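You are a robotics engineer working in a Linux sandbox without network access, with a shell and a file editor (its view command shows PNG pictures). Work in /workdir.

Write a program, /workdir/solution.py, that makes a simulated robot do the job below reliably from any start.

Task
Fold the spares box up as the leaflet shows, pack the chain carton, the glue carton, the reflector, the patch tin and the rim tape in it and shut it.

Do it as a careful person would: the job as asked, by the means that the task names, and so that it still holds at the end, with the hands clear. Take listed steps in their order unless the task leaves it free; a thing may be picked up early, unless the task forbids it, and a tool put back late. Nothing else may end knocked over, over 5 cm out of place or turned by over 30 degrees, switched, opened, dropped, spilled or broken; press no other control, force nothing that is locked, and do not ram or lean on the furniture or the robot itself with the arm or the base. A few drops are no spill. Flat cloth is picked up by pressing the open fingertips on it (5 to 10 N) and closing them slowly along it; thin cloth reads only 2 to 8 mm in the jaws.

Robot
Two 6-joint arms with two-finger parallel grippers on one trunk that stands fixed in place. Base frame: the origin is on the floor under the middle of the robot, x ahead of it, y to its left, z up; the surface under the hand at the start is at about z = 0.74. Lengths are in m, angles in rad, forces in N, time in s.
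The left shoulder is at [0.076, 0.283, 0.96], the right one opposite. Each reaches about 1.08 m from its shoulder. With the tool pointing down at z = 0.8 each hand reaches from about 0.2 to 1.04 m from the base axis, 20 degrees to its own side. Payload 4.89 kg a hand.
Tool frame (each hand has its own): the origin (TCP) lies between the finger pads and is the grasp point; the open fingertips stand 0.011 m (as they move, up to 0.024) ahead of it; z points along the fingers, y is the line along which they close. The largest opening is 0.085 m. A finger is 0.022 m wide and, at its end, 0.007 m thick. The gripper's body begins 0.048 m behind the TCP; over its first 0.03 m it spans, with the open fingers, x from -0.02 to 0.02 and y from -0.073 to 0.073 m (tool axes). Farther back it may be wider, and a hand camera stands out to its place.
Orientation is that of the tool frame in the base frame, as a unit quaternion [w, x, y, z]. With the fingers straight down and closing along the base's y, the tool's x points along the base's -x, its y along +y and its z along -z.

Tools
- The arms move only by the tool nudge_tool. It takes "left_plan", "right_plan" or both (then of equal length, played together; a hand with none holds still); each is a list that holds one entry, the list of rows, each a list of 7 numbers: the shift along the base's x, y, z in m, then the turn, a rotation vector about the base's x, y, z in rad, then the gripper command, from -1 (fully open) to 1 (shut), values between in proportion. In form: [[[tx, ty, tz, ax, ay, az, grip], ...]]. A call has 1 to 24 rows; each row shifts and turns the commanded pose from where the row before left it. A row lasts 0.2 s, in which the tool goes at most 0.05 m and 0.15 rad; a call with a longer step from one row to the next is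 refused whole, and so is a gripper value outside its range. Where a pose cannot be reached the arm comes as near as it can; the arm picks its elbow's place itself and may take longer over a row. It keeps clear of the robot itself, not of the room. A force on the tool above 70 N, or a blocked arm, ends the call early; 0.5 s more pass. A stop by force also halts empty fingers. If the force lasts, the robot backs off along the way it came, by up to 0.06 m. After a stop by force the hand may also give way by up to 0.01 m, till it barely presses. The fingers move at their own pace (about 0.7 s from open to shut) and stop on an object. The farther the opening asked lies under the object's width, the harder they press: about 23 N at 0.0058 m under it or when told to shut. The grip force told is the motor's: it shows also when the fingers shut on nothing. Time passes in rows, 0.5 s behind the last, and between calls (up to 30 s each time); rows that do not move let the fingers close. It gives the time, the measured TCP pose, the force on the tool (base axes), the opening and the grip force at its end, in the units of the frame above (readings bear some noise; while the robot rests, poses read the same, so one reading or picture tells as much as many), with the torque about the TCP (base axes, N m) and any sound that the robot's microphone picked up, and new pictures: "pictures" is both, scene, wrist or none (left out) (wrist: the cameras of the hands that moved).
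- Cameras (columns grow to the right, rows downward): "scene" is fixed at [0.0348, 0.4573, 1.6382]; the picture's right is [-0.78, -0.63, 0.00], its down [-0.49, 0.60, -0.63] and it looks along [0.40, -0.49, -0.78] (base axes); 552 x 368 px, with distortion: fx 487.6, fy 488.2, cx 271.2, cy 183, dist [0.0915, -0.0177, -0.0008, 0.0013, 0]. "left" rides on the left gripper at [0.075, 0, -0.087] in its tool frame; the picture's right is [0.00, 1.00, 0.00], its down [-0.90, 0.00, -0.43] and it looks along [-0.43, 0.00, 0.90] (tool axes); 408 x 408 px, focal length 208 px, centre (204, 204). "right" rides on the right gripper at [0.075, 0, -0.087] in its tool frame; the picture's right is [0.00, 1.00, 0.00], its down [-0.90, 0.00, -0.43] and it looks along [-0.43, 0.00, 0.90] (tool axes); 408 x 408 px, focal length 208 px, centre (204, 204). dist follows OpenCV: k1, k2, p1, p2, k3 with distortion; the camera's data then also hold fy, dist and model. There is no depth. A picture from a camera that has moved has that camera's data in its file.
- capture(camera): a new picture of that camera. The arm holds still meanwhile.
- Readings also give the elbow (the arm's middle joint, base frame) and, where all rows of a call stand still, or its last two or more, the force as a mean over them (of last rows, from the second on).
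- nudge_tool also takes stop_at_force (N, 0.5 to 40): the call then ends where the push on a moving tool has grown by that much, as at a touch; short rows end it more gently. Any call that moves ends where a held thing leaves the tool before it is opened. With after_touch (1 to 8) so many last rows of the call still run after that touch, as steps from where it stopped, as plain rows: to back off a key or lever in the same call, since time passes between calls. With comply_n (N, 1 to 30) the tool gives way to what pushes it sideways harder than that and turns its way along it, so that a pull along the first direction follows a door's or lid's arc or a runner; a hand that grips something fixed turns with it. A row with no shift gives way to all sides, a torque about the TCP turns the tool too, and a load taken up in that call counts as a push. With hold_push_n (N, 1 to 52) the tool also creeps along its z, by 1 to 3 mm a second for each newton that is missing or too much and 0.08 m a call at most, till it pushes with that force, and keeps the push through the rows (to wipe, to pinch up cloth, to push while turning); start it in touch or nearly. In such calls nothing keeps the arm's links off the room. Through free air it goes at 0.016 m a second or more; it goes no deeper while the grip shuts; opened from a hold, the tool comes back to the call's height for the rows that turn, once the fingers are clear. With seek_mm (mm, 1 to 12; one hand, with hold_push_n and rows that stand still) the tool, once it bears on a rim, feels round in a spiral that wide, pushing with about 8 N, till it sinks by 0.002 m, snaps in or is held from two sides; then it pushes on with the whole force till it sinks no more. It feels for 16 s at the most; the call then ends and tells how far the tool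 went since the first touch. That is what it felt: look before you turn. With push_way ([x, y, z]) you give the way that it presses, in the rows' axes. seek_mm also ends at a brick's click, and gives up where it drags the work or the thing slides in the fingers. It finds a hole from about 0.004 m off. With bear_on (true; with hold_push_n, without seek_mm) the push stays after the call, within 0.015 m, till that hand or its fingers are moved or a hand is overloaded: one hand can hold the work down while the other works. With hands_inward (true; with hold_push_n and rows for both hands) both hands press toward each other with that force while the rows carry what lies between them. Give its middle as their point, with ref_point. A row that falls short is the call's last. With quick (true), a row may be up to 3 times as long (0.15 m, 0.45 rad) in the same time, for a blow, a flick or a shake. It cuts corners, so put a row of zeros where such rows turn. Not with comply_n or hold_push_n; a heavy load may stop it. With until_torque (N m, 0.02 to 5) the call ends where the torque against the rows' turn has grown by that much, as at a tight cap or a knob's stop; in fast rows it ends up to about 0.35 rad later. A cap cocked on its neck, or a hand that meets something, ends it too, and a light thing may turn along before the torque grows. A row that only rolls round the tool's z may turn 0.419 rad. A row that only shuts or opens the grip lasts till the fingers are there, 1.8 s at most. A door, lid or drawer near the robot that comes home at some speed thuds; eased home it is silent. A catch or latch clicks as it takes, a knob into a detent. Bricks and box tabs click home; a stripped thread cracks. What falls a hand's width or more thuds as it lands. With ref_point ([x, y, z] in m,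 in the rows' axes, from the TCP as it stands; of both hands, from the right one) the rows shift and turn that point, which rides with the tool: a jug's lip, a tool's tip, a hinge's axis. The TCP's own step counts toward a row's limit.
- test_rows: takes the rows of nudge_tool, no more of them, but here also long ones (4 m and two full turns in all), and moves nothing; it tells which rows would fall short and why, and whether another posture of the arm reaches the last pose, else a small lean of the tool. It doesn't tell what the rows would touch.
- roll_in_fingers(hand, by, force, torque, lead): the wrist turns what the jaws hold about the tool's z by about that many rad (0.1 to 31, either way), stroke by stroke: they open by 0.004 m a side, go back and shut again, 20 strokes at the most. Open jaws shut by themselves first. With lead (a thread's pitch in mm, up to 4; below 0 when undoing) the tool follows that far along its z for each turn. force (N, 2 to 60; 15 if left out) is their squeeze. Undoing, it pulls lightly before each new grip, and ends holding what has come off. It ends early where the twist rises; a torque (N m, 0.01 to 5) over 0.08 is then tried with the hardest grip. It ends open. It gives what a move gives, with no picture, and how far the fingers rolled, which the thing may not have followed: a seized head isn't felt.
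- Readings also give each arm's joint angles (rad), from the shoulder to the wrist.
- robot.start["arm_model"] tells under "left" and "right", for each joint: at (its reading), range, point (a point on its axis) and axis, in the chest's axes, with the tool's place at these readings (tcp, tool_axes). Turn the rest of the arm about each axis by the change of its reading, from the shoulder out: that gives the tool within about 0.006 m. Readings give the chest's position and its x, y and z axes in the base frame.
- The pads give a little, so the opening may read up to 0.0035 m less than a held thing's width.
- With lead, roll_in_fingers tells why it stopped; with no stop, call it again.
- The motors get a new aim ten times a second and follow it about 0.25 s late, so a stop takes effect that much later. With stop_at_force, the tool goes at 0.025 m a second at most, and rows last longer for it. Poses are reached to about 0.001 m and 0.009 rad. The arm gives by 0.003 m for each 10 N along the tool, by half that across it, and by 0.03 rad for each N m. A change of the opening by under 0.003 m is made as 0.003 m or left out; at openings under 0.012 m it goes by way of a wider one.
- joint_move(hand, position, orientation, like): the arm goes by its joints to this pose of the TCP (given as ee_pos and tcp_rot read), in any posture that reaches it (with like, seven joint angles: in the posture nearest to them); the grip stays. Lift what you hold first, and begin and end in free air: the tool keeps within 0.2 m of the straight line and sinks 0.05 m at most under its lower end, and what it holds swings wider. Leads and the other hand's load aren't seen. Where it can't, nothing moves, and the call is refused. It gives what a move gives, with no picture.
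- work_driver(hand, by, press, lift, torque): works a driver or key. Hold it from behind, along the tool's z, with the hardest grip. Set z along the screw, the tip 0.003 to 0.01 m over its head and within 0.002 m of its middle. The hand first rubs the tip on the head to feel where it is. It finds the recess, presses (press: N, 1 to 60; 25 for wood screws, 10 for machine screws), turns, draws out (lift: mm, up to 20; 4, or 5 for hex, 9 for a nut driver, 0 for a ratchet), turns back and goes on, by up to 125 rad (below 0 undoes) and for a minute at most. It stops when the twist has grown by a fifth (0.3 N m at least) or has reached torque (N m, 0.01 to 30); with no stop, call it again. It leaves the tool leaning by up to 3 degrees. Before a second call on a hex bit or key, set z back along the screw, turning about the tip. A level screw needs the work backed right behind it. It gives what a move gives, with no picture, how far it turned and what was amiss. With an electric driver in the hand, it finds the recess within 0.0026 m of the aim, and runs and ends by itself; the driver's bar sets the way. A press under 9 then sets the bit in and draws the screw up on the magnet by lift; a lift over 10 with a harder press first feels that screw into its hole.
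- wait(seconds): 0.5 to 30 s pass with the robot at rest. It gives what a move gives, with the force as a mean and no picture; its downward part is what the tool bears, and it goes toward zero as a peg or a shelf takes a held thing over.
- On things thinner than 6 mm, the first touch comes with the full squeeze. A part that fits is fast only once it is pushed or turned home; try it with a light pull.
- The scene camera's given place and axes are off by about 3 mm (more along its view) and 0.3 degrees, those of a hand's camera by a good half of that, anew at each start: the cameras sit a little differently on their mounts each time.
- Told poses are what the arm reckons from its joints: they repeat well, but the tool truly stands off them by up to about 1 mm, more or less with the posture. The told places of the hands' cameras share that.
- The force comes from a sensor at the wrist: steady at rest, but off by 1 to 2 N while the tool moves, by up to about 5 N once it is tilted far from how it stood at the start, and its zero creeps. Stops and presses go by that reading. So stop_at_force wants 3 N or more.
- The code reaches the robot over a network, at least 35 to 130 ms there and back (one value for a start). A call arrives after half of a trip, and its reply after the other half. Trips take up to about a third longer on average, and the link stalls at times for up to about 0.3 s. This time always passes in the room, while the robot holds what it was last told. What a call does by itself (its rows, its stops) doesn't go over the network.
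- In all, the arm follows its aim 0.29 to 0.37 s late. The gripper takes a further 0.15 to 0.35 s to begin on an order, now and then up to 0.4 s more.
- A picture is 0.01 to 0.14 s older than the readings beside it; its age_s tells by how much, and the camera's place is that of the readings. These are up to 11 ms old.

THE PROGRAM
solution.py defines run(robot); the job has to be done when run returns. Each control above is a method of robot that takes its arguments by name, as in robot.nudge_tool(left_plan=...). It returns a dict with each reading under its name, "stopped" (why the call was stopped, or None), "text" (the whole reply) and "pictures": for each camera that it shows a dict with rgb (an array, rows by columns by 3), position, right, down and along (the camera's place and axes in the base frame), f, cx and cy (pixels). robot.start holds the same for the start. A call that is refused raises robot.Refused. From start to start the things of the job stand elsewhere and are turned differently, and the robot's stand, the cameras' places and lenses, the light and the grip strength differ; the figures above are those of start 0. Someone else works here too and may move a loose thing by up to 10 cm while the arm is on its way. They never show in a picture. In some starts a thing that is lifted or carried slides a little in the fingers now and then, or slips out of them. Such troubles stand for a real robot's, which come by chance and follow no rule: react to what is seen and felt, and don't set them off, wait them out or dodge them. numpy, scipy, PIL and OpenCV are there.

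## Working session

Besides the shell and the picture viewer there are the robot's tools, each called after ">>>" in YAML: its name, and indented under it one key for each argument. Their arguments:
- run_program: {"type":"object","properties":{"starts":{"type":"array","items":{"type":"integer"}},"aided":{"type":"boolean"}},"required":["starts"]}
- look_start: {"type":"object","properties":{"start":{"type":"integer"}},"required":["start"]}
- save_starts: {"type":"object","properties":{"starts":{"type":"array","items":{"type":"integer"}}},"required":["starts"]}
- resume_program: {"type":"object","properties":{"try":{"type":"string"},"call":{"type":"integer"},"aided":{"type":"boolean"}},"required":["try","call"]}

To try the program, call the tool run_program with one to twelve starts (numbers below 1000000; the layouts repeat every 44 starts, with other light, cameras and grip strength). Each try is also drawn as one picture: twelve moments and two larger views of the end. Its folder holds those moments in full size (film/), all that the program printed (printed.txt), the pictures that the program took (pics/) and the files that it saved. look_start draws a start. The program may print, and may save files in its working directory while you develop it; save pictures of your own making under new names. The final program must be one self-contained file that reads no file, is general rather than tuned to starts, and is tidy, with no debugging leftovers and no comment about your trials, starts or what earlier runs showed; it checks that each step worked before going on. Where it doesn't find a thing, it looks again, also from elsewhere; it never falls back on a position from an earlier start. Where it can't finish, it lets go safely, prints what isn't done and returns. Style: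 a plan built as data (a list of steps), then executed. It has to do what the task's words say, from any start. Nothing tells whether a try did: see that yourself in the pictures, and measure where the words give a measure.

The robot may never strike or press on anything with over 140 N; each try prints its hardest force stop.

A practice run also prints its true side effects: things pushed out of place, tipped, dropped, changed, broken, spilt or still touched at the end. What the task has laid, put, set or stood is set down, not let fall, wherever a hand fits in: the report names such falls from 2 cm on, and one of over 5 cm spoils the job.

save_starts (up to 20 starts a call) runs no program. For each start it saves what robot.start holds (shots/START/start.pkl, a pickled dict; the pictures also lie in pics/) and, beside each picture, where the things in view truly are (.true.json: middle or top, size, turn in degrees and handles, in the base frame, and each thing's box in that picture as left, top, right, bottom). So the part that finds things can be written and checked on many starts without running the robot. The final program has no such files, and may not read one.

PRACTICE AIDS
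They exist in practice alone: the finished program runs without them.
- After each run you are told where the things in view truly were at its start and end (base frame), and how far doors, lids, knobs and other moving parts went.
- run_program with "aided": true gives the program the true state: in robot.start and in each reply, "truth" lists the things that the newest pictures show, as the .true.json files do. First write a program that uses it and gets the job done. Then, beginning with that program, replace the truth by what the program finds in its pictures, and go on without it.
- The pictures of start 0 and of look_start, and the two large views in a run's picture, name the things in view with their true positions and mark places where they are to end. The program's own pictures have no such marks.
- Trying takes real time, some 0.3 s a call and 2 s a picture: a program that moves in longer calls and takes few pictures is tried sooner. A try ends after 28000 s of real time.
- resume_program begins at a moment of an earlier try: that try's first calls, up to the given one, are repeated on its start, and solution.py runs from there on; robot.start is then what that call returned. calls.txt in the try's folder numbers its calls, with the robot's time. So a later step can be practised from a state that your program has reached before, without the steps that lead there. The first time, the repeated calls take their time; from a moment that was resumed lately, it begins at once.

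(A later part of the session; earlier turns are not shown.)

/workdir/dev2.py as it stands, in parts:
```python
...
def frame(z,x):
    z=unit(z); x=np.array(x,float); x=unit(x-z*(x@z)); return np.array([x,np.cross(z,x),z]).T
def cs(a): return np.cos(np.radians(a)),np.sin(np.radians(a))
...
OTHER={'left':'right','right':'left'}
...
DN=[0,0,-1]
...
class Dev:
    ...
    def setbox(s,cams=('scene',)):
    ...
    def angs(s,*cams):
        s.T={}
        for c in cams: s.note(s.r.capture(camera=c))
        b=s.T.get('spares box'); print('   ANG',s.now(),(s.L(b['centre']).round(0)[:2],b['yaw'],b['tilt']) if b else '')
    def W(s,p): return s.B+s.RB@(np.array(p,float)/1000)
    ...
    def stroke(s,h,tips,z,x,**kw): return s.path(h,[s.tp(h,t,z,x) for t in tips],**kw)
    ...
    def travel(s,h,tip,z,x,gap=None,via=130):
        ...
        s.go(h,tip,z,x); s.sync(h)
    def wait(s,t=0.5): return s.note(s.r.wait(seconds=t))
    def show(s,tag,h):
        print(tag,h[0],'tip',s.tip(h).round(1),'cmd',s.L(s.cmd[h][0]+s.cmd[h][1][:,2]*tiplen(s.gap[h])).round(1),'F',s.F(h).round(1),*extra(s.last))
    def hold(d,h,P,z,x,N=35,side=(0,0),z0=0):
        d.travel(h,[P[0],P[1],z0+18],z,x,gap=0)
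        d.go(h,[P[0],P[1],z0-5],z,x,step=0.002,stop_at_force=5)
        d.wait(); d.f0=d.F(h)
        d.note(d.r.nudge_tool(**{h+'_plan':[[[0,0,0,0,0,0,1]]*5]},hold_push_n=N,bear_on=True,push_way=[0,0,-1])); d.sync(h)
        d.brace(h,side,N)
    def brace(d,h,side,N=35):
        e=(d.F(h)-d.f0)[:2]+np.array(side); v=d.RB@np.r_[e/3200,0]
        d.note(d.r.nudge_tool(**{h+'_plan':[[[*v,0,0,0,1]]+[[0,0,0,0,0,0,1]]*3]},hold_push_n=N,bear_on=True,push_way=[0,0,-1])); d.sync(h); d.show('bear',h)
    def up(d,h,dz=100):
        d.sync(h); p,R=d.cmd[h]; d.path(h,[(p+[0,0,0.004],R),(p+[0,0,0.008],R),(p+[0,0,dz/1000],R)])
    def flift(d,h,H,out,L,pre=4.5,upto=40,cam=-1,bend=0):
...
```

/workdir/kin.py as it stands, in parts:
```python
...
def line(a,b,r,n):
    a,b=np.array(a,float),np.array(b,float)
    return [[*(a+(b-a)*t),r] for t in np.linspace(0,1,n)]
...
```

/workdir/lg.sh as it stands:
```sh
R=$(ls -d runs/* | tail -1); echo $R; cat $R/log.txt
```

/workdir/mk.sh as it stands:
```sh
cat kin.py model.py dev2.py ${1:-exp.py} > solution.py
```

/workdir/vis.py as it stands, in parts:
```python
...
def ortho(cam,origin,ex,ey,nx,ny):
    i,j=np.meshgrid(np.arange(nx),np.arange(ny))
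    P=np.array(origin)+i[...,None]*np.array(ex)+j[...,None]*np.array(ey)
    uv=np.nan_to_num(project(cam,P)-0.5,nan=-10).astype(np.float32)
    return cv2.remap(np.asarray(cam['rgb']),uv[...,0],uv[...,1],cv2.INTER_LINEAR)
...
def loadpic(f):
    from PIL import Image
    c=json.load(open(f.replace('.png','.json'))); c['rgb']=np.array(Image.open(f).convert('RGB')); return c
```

```bash
cd /workdir; python3 - <<'E'
s=open('dev2.py').read()
s=s.replace("    def wait(s","""    def park(s,h):
        sg=1 if h=='right' else -1
        s.travel(h,[60,sg*380,200],DN,[1,0,0],via=150)
    def wait(s""")
open('dev2.py','w').write(s)
E
cat > steps.py <<'E'
def side(d,h,sg,Y,top=125):
    d.brace(OTHER[h],(sg*5,0))
    xt=[1,0,0]
    e=d.flift(h,[sg*101.4,Y],[sg,0],53.5,cam=sg)
    def C(a,r):
        c,s=cs(a); return [sg*(101.4+e+r*c+1.5*s+11),Y,1.5+r*s-1.5*c]
    P=lambda x,z:[sg*(x+e+11),Y,z]
    d.stroke(h,[P(160,20),P(158,2.5)],DN,xt)
    d.stroke(h,[P(151,3),P(149,10),P(143,19),P(135,26),P(125,31),P(103,35)],DN,xt,step=0.005)
    d.stroke(h,[C(a,40) for a in np.linspace(95,top,8)],DN,xt); d.wait(8); d.show('top',h); d.angs(h)
    d.stroke(h,[C(a,40) for a in np.linspace(top,60,10)]+[C(60,70)],DN,xt); d.angs(h)
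def ear(d,h,sg,sy,top=152,r=38,z=20):
    xt=[1,0,0]
    def C(a):
        c,s=cs(a); n=np.array([c,s])  # outer normal (out, along)
        lean=z/np.tan(np.radians(np.interp(a,[0,60,100,150],[85,85,72,65])))
        p=np.array([101.4+lean-r*s,88.3+r*c])+1.5*n+np.array([11*np.sign(c),11*np.sign(s)])*[min(1,abs(c)*3),min(1,abs(s)*3)]
        return [sg*p[0],sy*p[1],z]
    d.travel(h,[sg*142,sy*126,z],DN,xt,gap=0,via=90)
    d.stroke(h,[C(a) for a in np.linspace(0,90,12)],DN,xt,step=0.008); d.show('ear90',h); d.angs(h)
    d.stroke(h,[C(a) for a in np.linspace(95,top,10)],DN,xt,step=0.008); d.show('eartop',h); d.angs(h)
    p=C(top); d.stroke(h,[C(a) for a in np.linspace(top,110,5)]+[[sg*28,sy*75,z],[sg*28,sy*75,90]],DN,xt,step=0.01); d.angs(h)
E
cat > exp.py <<'E'
def main(robot,d):
    d.setbox()
    c,s=cs(25.4)
    d.park('right')
    for h,pts in [('left',[(0,-140),(-90,-120),(90,-120),(0,-20)]),('right',[(90,110),(-90,110),(-90,280),(90,280),(0,200)])]:
        for X,Y in pts:
            z=[s,0,-c]; x=[c,0,s]; R=frame(z,x); tip=np.array([X-15,Y,140])-R@[75,0,-87-12.8]
            d.travel(h,tip,z,x,via=60); robot.capture(camera=h)
        d.park(h)
    d.hold('left',[0,-45],[0,0.8,-1],[0,1,0])
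    for sg in(1,-1): side(d,'right',sg,10)
    d.brace('left',(0,0))
    for sg in(1,-1): ear(d,'right',sg,1)
    d.park('right'); d.up('left'); d.park('left'); d.angs('scene')
E
echo 'cat kin.py model.py dev2.py steps.py ${1:-exp.py} > solution.py' > mk.sh; sh mk.sh
```

```text
(no output)
```

>>> run_program:
  starts: [31]
  aided: true

```text
start 31: the program ran to its end; ended at 185 s after 105 calls; force stops 0; side effects: none; picture: runs/017_start31/film.png
truly, at the start (base frame, m): spares box middle [0.499, -0.082, 0.741], turned -175.0 degrees; chain carton middle [0.712, 0.32, 0.76], turned -58.0 degrees; spares box inside top [0.499, -0.084, 0.743], turned -175.0 degrees; glue carton middle [0.652, 0.283, 0.759], turned -65.0 degrees; reflector middle [0.574, 0.293, 0.758], turned -56.0 degrees; patch tin middle [0.6, 0.208, 0.758], turned -51.0 degrees; rim tape middle [0.511, 0.245, 0.757], turned -61.0 degrees; spares box left side middle [0.627, -0.072, 0.741], turned to 0.0 degrees (shut 90.0, open 0.0); spares board middle [0.613, 0.266, 0.744], turned -61.0 degrees; spares box back wall middle [0.509, -0.2, 0.741], turned to -0.0 degrees (shut 90.0, open 0.0); spares box left back ear middle [0.636, -0.189, 0.741], turned to 0.0 degrees (shut 90.0, open 0.0); spares box front wall middle [0.49, 0.036, 0.741], turned to -0.0 degrees (shut 90.0, open 0.0); spares box left front ear middle [0.618, 0.045, 0.741], turned to -0.0 degrees (shut 90.0, open 0.0); box leaflet middle [0.825, -0.149, 0.873], turned -84.0 degrees; spares box wall top middle [0.487, 0.066, 0.741], turned to -0.0 degrees (shut 90.0, open 0.0); spares box right side middle [0.372, -0.092, 0.741], turned to 0.0 degrees (shut 90.0, open 0.0)
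truly, at the end (base frame, m): spares box middle [0.498, -0.081, 0.741], turned -176.0 degrees; chain carton middle [0.712, 0.32, 0.76], turned -58.0 degrees; spares box inside top [0.498, -0.083, 0.743], turned -176.0 degrees; glue carton middle [0.652, 0.283, 0.759], turned -65.0 degrees; reflector middle [0.574, 0.293, 0.758], turned -56.0 degrees; patch tin middle [0.6, 0.208, 0.758], turned -51.0 degrees; rim tape middle [0.511, 0.245, 0.757], turned -61.0 degrees; spares box lid flap middle [0.525, -0.42, 0.741], turned to 0.0 degrees (shut 90.0, open 0.0); spares box right lid wing middle [0.399, -0.325, 0.742], turned to 0.0 degrees (shut 90.0, open 0.0); spares box lid middle [0.516, -0.312, 0.742], turned to -0.0 degrees (shut 90.0, open 0.0); spares board middle [0.613, 0.266, 0.744], turned -61.0 degrees; spares box inner wall middle [0.484, 0.095, 0.742], turned to -0.0 degrees (shut 90.0, open 0.0); spares box left lid wing middle [0.634, -0.306, 0.742], turned to 0.0 degrees (shut 90.0, open 0.0); spares box wall top middle [0.486, 0.066, 0.742], turned to -0.0 degrees (shut 90.0, open 0.0); spares box right front ear middle [0.377, 0.027, 0.766], turned to 0.0 degrees (shut 90.0, open 0.0); spares box right back ear middle [0.42, -0.183, 0.777], turned to 76.7 degrees (shut 90.0, open 0.0)
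truly, parts that move: spares box left side turns from 90 (shut) to 0 (open) degrees: 0 at the start, 0 to 123 on the way, 65.7 at the end; spares box back wall turns from 90 (shut) to 0 (open) degrees: -0 at the start, -0 to -0 on the way, 0 at the end; spares box left back ear turns from 90 (shut) to 0 (open) degrees: 0 at the start, 0 to 151.1 on the way, 78.3 at the end; spares box front wall turns from 90 (shut) to 0 (open) degrees: -0 at the start, -0 to -0 on the way, 0 at the end; spares box left front ear turns from 90 (shut) to 0 (open) degrees: -0 at the start, -0 to -0 on the way, 0 at the end; spares box wall top turns from 90 (shut) to 0 (open) degrees: -0 at the start, -0 to -0 on the way, -0 at the end; spares box right side turns from 90 (shut) to 0 (open) degrees: 0 at the start, 0 to 122.7 on the way, 66 at the end; spares box lid flap turns from 90 (shut) to 0 (open) degrees: 0 at the start, 0 to 0 on the way, 0 at the end
```

```bash
cd /workdir; sh lg.sh; cat > stitch.py <<'E'
from vis import *; import glob,sys
from PIL import Image
R=sys.argv[1]
fs=[f for f in sorted(glob.glob(R+'/pics/*.png')) if 'scene' not in f and '000_' not in f][:9]
B=np.array([0.4992,-0.082,0.743]); y=np.radians(-175.4); ex=np.array([np.cos(y),np.sin(y),0]); ey=np.array([-np.sin(y),np.cos(y),0])
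s=0.0004; nx,ny=1500,850
o=B-0.22*ey-0.17*ex
acc=np.zeros((ny,nx,3)); W=np.zeros((ny,nx))
for f in fs:
    c=loadpic(f); im=ortho(c,o,ey*s,ex*s,nx,ny).astype(float)
    v,u=np.mgrid[:408,:408]; w=np.exp(-((u-204)**2+(v-150)**2)/2/60**2)*(v<232)
    c['rgb']=w.astype(np.float32); w=ortho(c,o,ey*s,ex*s,nx,ny)**2
    acc+=im*w[...,None]; W+=w
im=(acc/(W[...,None]+1e-20)).astype(np.uint8).copy()
np.save('tmp/stitch.npy',im)
for k in range(-200,380,20):
    x=int((k+220)/0.4); cv2.line(im,(x,0),(x,8),(255,255,0)); cv2.putText(im,str(k),(x-10,20),0,0.35,(255,255,255))
    for j in range(-160,170,20): cv2.circle(im,(x,int((j+170)/0.4)),1,(0,0,255),-1)
for k in range(-160,170,20):
    x=int((k+170)/0.4); cv2.putText(im,str(k),(2,x+3),0,0.35,(255,255,255))
Image.fromarray(im).save('tmp/m.png')
E
python3 stitch.py $(ls -d runs/* | tail -1)
```

```text
runs/017_start31
BOX [ 0.4992 -0.082 ] -175.4 tilt 0 {}
bear l tip [ -0.2 -45.4   9.1] cmd [ -0.2 -45.4   9.1] F [ 3.6 -2.  36. ]
bear l tip [ -0.2 -45.4   9. ] cmd [ -0.2 -45.4   9. ] F [-2.6  0.5 35.5]
edge r tip [167.1   9.9  -1.4] cmd [161.4  10.   -1. ] F [15.1  0.5  3.4]
arc r tip [156.3  10.3  29.9] cmd [151.2  10.   30.5] F [14.8  0.4  3.7]
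top r tip [92.4  9.5 35.1] cmd [91.9 10.  35.1] F [ 2.8 -0.   0.5]
   ANG {'rs': 122.7} (array([-1.,  0.]), -175.0, 0)
   ANG {'rs': 71.9} (array([-1.,  0.]), -175.0, 0)
bear l tip [ -0.1 -45.6   9.1] cmd [ -0.1 -45.6   9.1] F [ 3.3 -2.5 35.9]
edge r tip [-165.2   10.1    1.4] cmd [-161.4   10.     0.5] F [-13.   -0.   -0.8]
arc r tip [-148.7    9.6   31.8] cmd [-149.2   10.    32. ] F [-0.8  0.7 -0.7]
top r tip [-90.5  10.1  36.4] cmd [-90.   10.   35.1] F [-3.8  1.1 -0.5]
   ANG {'ls': 123.0, 'rs': 71.9} (array([ 0., -0.]), -176.0, 0)
   ANG {'ls': 72.1, 'rs': 71.9} (array([ 0., -0.]), -176.0, 0)
bear l tip [  0.3 -45.3   8.8] cmd [  0.3 -45.3   8.8] F [ 1.  -0.1 36. ]
ear90 r tip [ 68.4 100.9  19.3] cmd [ 68.7 100.8  20. ] F [ 0.6  1.8 -0.8]
   ANG {'rbe': 94.0, 'rs': 86.6, 'ls': 72.1} (array([ 0., -0.]), -176.0, 0)
eartop r tip [79.9 66.6 19.6] cmd [80.6 66.5 20. ] F [-1.7  1.1 -1.6]
   ANG {'rbe': 148.3, 'rs': 65.0, 'ls': 72.1} (array([ 0., -0.]), -176.0, 0)
   ANG {'rbe': 76.8, 'ls': 72.1, 'rs': 66.0} (array([ 0., -0.]), -176.0, 0)
ear90 r tip [-69.2 101.5  19.7] cmd [-68.7 100.8  20. ] F [-1.1  2.1  0. ]
   ANG {'lbe': 93.7, 'ls': 86.9, 'rs': 66.0} (array([ 0., -0.]), -176.0, 0)
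eartop r tip [-80.5  66.9  19.9] cmd [-80.6  66.5  20. ] F [-0.   0.8 -0.5]
   ANG {'lbe': 151.1, 'ls': 63.7, 'rs': 66.0} (array([ 0., -0.]), -176.0, 0)
   ANG {'lbe': 78.3, 'rs': 66.0, 'ls': 65.7} (array([ 0., -0.]), -176.0, 0)
   ANG {'rbe': 76.7} (array([ 1., -1.]), -176.0, 0)
```

View /workdir/tmp/m.png

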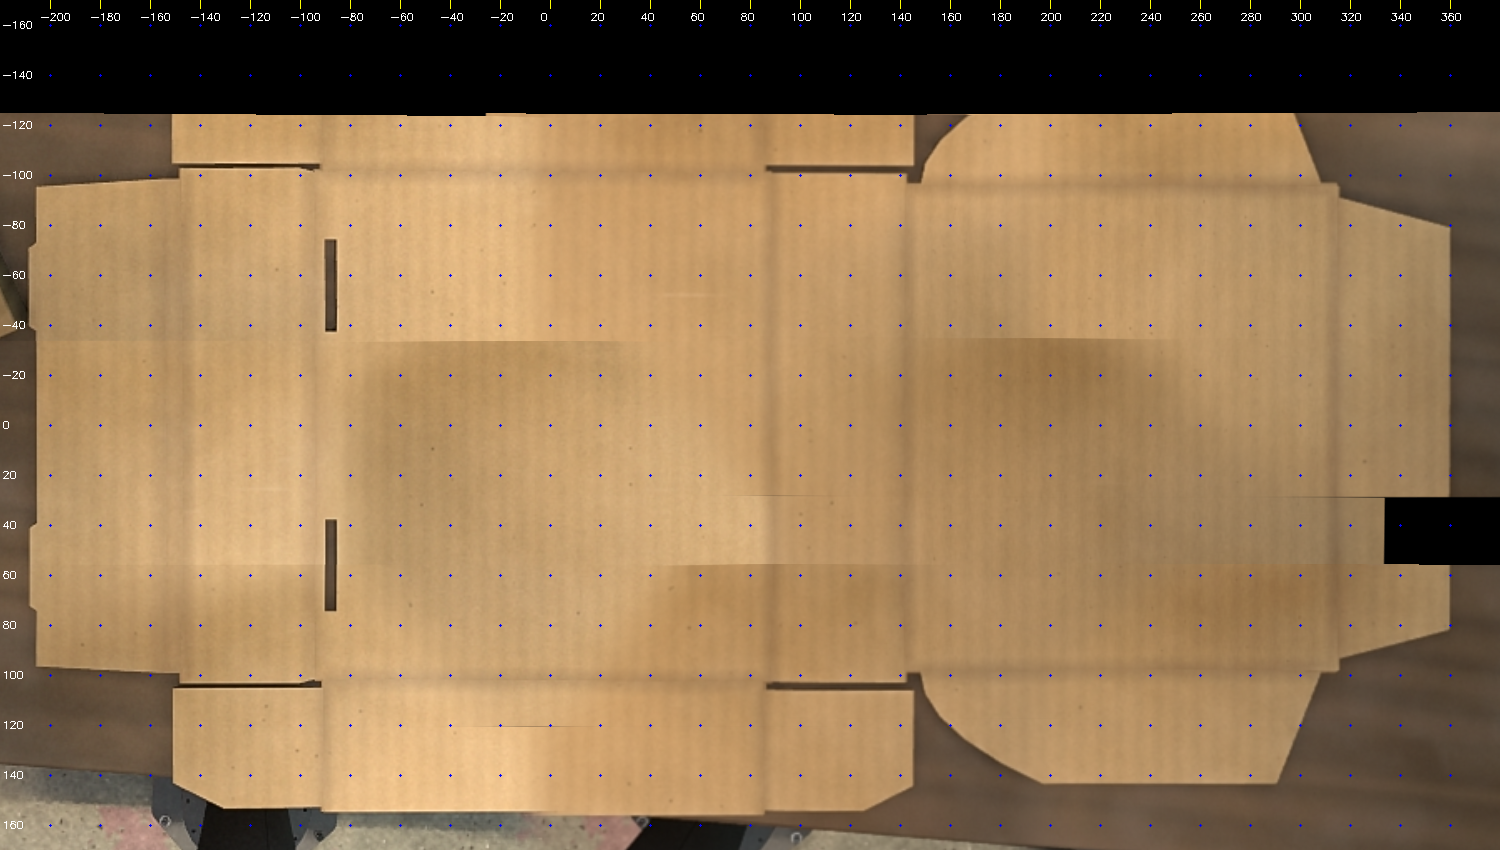

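```bash
cd /workdir; ls; cat dev2.py; cat steps.py; cat exp.py; cat mk.sh lg.sh
```

```text
dev.py
dev2.py
exp.py
kin.py
lg.sh
log.txt
mk.sh
model.py
montage.py
pics
plan_dev.py
runs
shots
solution.py
start0
steps.py
stitch.py
tmp
vis.py
import re
_LOG=open('log.txt','w')
def print(*a):
    _LOG.write(' '.join(str(x) for x in a)+'\n'); _LOG.flush()
np.set_printoptions(precision=4,suppress=True,linewidth=200)
def quat(R):
    q=Rot.from_matrix(R).as_quat(); return [float(q[3]),float(q[0]),float(q[1]),float(q[2])]
def mat(q): return Rot.from_quat([q[1],q[2],q[3],q[0]]).as_matrix()
def rv(v): return Rot.from_rotvec(v).as_matrix()
def Rz(a): return rv([0,0,a])
def unit(v): v=np.array(v,float); return v/np.linalg.norm(v)
def frame(z,x):
    z=unit(z); x=np.array(x,float); x=unit(x-z*(x@z)); return np.array([x,np.cross(z,x),z]).T
def cs(a): return np.cos(np.radians(a)),np.sin(np.radians(a))
def tiplen(gap): return np.interp(gap,[0,0.009,0.021,0.042,0.064,0.085],[0.0237,0.0246,0.0250,0.0234,0.0193,0.0128])
OTHER={'left':'right','right':'left'}
PIV={'left side':(-101.4,0),'right side':(101.4,0),'back wall':(0,91.5),'front wall':(0,-91.5)}
DN=[0,0,-1]
class Short(Exception): pass
class Dev:
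    def __init__(s,robot,model=None):
        s.r=robot; s.last=robot.start; s.T={}; s.A={h:Arm(robot.start if 'arm_model' in robot.start else MODEL,h) for h in OTHER}
        s.cmd={}; s.gap={h:round(robot.start[h+'_finger_gap'],3) for h in OTHER}
        for h in OTHER: s.sync(h)
        s.note(robot.start)
    def note(s,r):
        if 'left_ee_pos' in r: s.last=r
        for t in r.get('truth',[]) or []: s.T[t['name'].replace('spares box ','')]=t
        return r
    def setbox(s,cams=('scene',)):
        s.T={}
        for c in cams: s.note(s.r.capture(camera=c))
        b=s.T['spares box']; c=np.array(b['centre'][:2]); yaw=np.radians(b['yaw'])
        pv=dict(PIV)
        if all(abs(s.T.get(n,{'now':0})['now'])<3 for n in('back wall','lid')): pv.update({'lid':(0,144.7),'lid flap':(0,317.9),'left lid wing':(-96.8,231.4),'right lid wing':(96.8,231.4)})
        a=[(0,0)]+[pv[n] for n in pv if n in s.T]; w=[c]+[s.T[n]['pivot'][:2] for n in pv if n in s.T]
        a=np.array(a)/1000; w=np.array(w); a0=a-a.mean(0); w0=w-w.mean(0); z=((w0@[1,1j])*np.conj(a0@[1,1j])).sum()+0.003*np.exp(1j*yaw)
        s.RB=Rz(np.angle(z)); s.B=np.r_[w.mean(0)-s.RB[:2,:2]@a.mean(0),0.74]
        print('BOX',s.B[:2].round(4),round(np.degrees(np.angle(z)),1),'tilt',b['tilt'],s.now())
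    def now(s): return {''.join(w[0] for w in n.split()):t['now'] for n,t in s.T.items() if 'now' in t and abs(t['now'])>1}
    def angs(s,*cams):
        s.T={}
        for c in cams: s.note(s.r.capture(camera=c))
        b=s.T.get('spares box'); print('   ANG',s.now(),(s.L(b['centre']).round(0)[:2],b['yaw'],b['tilt']) if b else '')
    def W(s,p): return s.B+s.RB@(np.array(p,float)/1000)
    def L(s,p): return s.RB.T@(np.array(p,float)-s.B)*1000
    def pose(s,h): return np.array(s.last[h+'_ee_pos']),mat(s.last[h+'_tcp_rot'])
    def q(s,h): return np.array(s.last[h+'_joint angles'])[Arm.J]
    def sync(s,h): s.cmd[h]=s.pose(h)
    def tip(s,h):
        p,R=s.pose(h); return s.L(p+R[:,2]*tiplen(s.gap[h]))
    def F(s,h): return s.RB.T@np.array(s.last[h+'_wrist_force'])
    def g(s,h): return float(np.clip(1-2*s.gap[h]/0.085,-1,1))
    def rows(s,h,poses,step,turn=0.14):
        p,R=s.cmd[h]; out=[]
        for q,Q in poses:
            w=Rot.from_matrix(Q@R.T).as_rotvec(); d=q-p
            n=max(1,int(np.ceil(max(np.linalg.norm(d)/step,np.linalg.norm(w)/turn)-1e-9)))
            out+=[[*map(float,d/n),*map(float,w/n),s.g(h)]]*n; p,R=q,Q
        s.cmd[h]=(p,R); return out
    def path(s,h,poses,step=0.04,gap=None,**kw):
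        if gap is not None: s.gap[h]=gap
        p0=s.cmd[h][0].copy(); rows=s.rows(h,poses,step)
        for i in range(0,len(rows),24):
            r=s.note(s.r.nudge_tool(**{h+'_plan':[rows[i:i+24]]},**kw))
            if 'out of reach' in r['text']: print('SHORT',extra(r)); raise Short()
            if r['stopped']:
                if kw.get('stop_at_force') is None: print('STOP',r['stopped'][:150])
                pm,Rm=s.pose(h); pts=[p0]+list(p0+np.cumsum(np.array(rows)[:,:3],0))
                m=re.search(r'row (\d+)',r['stopped']); k=min(i+int(m.group(1)),len(rows)) if m else len(rows)
                a,b=pts[k-1],pts[k]; u=(b-a)/(np.linalg.norm(b-a)+1e-12)
                s.cmd[h]=(a+u*((pm-a)@u),s.cmd[h][1] if np.abs(np.array(rows)[:,3:6]).sum()<1e-6 else Rm); break
        return r
    def tp(s,h,tip,z,x):
        R=s.RB@frame(z,x); return s.W(tip)-R[:,2]*tiplen(s.gap[h]),R
    def go(s,h,tip,z,x,gap=None,**kw):
        if gap is not None: s.gap[h]=gap
        return s.path(h,[s.tp(h,tip,z,x)],**kw)
    def stroke(s,h,tips,z,x,**kw): return s.path(h,[s.tp(h,t,z,x) for t in tips],**kw)
    def solve(s,h,p,R):
        A=s.A[h]; b=np.arctan2(p[1]-A.pt[0][1],p[0]-A.pt[0][0])*A.ax[0][2]
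        best=None
        for r in(-2,0,2):
            q=A.ik(p,R,[b,0.4,1.8,2.2,1.57,r],60)
            if q is not None and (best is None or abs(q[5])<abs(best[5])): best=q
        return best
    def travel(s,h,tip,z,x,gap=None,via=130):
        s.sync(h); p0,R0=s.cmd[h]; t0=s.tip(h); A=s.A[h]; q0=s.q(h)
        pe,Re=s.tp(h,tip,z,x); lift=max(0,via-t0[2])/1000; drop=max(0,via-tip[2])/1000
        a=p0+[0,0,lift]; b=pe+[0,0,drop]; qa=A.ik(a,R0,q0); qb=s.solve(h,b,Re)
        if qb is None: print('no ik'); raise Short()
        n=int(max(np.abs(qb-qa).max()/0.12,np.linalg.norm(b-a)/0.04))+1
        if lift>0: s.path(h,[(a,R0)])
        s.path(h,[(a+(b-a)*t,A.fk(qa+(qb-qa)*t)[1] if t<1 else Re) for t in np.linspace(0,1,n+1)[1:]],gap=gap)
        s.sync(h)
        s.go(h,tip,z,x); s.sync(h)
    def park(s,h):
        sg=1 if h=='right' else -1
        s.travel(h,[60,sg*380,200],DN,[1,0,0],via=150)
    def wait(s,t=0.5): return s.note(s.r.wait(seconds=t))
    def show(s,tag,h):
        print(tag,h[0],'tip',s.tip(h).round(1),'cmd',s.L(s.cmd[h][0]+s.cmd[h][1][:,2]*tiplen(s.gap[h])).round(1),'F',s.F(h).round(1),*extra(s.last))
    def hold(d,h,P,z,x,N=35,side=(0,0),z0=0):
        d.travel(h,[P[0],P[1],z0+18],z,x,gap=0)
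        d.go(h,[P[0],P[1],z0-5],z,x,step=0.002,stop_at_force=5)
        d.wait(); d.f0=d.F(h)
        d.note(d.r.nudge_tool(**{h+'_plan':[[[0,0,0,0,0,0,1]]*5]},hold_push_n=N,bear_on=True,push_way=[0,0,-1])); d.sync(h)
        d.brace(h,side,N)
    def brace(d,h,side,N=35):
        e=(d.F(h)-d.f0)[:2]+np.array(side); v=d.RB@np.r_[e/3200,0]
        d.note(d.r.nudge_tool(**{h+'_plan':[[[*v,0,0,0,1]]+[[0,0,0,0,0,0,1]]*3]},hold_push_n=N,bear_on=True,push_way=[0,0,-1])); d.sync(h); d.show('bear',h)
    def up(d,h,dz=100):
        d.sync(h); p,R=d.cmd[h]; d.path(h,[(p+[0,0,0.004],R),(p+[0,0,0.008],R),(p+[0,0,dz/1000],R)])
    def flift(d,h,H,out,L,pre=4.5,upto=40,cam=-1,bend=0):
        o=np.r_[out,0.]; xt=o*cam; zt=DN
        P=lambda r,z:np.r_[H,0]+o*(r+11)+[0,0,z]
        d.travel(h,P(L+6,5),zt,xt,gap=0)
        r=d.go(h,P(L+6,-1.5),zt,xt,step=0.001,stop_at_force=3); z=d.tip(h)[2]+(0.4 if r['stopped'] else 0); d.sync(h)
        d.go(h,P(L-pre,z),zt,xt,step=0.002); d.show('edge',h); e=(d.tip(h)-np.r_[H,0])@o-11
        A=lambda a,r:P(e-L+r*cs(a)[0],z+r*cs(a)[1])
        d.stroke(h,[A(a,L-pre-bend*a/upto) for a in np.linspace(0,upto,20)],zt,xt); d.show('arc',h)
        d.go(h,A(upto,L+8),zt,xt,step=0.003)
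        return e-L
def extra(r):
    return [l for l in r['text'].split('\n') if not l.startswith(('left_','right_','chest','time','left joints','right joints','stopped in'))]
def run(robot):
    import traceback
    try: main(robot,Dev(robot))
    except Exception: print(traceback.format_exc()[-600:])
def side(d,h,sg,Y,top=125):
    d.brace(OTHER[h],(sg*5,0))
    xt=[1,0,0]
    e=d.flift(h,[sg*101.4,Y],[sg,0],53.5,cam=sg)
    def C(a,r):
        c,s=cs(a); return [sg*(101.4+e+r*c+1.5*s+11),Y,1.5+r*s-1.5*c]
    P=lambda x,z:[sg*(x+e+11),Y,z]
    d.stroke(h,[P(160,20),P(158,2.5)],DN,xt)
    d.stroke(h,[P(151,3),P(149,10),P(143,19),P(135,26),P(125,31),P(103,35)],DN,xt,step=0.005)
    d.stroke(h,[C(a,40) for a in np.linspace(95,top,8)],DN,xt); d.wait(8); d.show('top',h); d.angs(h)
    d.stroke(h,[C(a,40) for a in np.linspace(top,60,10)]+[C(60,70)],DN,xt); d.angs(h)
def ear(d,h,sg,sy,top=152,r=38,z=20):
    xt=[1,0,0]
    def C(a):
        c,s=cs(a); n=np.array([c,s])  # outer normal (out, along)
        lean=z/np.tan(np.radians(np.interp(a,[0,60,100,150],[85,85,72,65])))
        p=np.array([101.4+lean-r*s,88.3+r*c])+1.5*n+np.array([11*np.sign(c),11*np.sign(s)])*[min(1,abs(c)*3),min(1,abs(s)*3)]
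        return [sg*p[0],sy*p[1],z]
    d.travel(h,[sg*142,sy*126,z],DN,xt,gap=0,via=90)
    d.stroke(h,[C(a) for a in np.linspace(0,90,12)],DN,xt,step=0.008); d.show('ear90',h); d.angs(h)
    d.stroke(h,[C(a) for a in np.linspace(95,top,10)],DN,xt,step=0.008); d.show('eartop',h); d.angs(h)
    p=C(top); d.stroke(h,[C(a) for a in np.linspace(top,110,5)]+[[sg*28,sy*75,z],[sg*28,sy*75,90]],DN,xt,step=0.01); d.angs(h)
def main(robot,d):
    d.setbox()
    c,s=cs(25.4)
    d.park('right')
    for h,pts in [('left',[(0,-140),(-90,-120),(90,-120),(0,-20)]),('right',[(90,110),(-90,110),(-90,280),(90,280),(0,200)])]:
        for X,Y in pts:
            z=[s,0,-c]; x=[c,0,s]; R=frame(z,x); tip=np.array([X-15,Y,140])-R@[75,0,-87-12.8]
            d.travel(h,tip,z,x,via=60); robot.capture(camera=h)
        d.park(h)
    d.hold('left',[0,-45],[0,0.8,-1],[0,1,0])
    for sg in(1,-1): side(d,'right',sg,10)
    d.brace('left',(0,0))
    for sg in(1,-1): ear(d,'right',sg,1)
    d.park('right'); d.up('left'); d.park('left'); d.angs('scene')
cat kin.py model.py dev2.py steps.py ${1:-exp.py} > solution.py
R=$(ls -d runs/* | tail -1); echo $R; cat $R/log.txt
```

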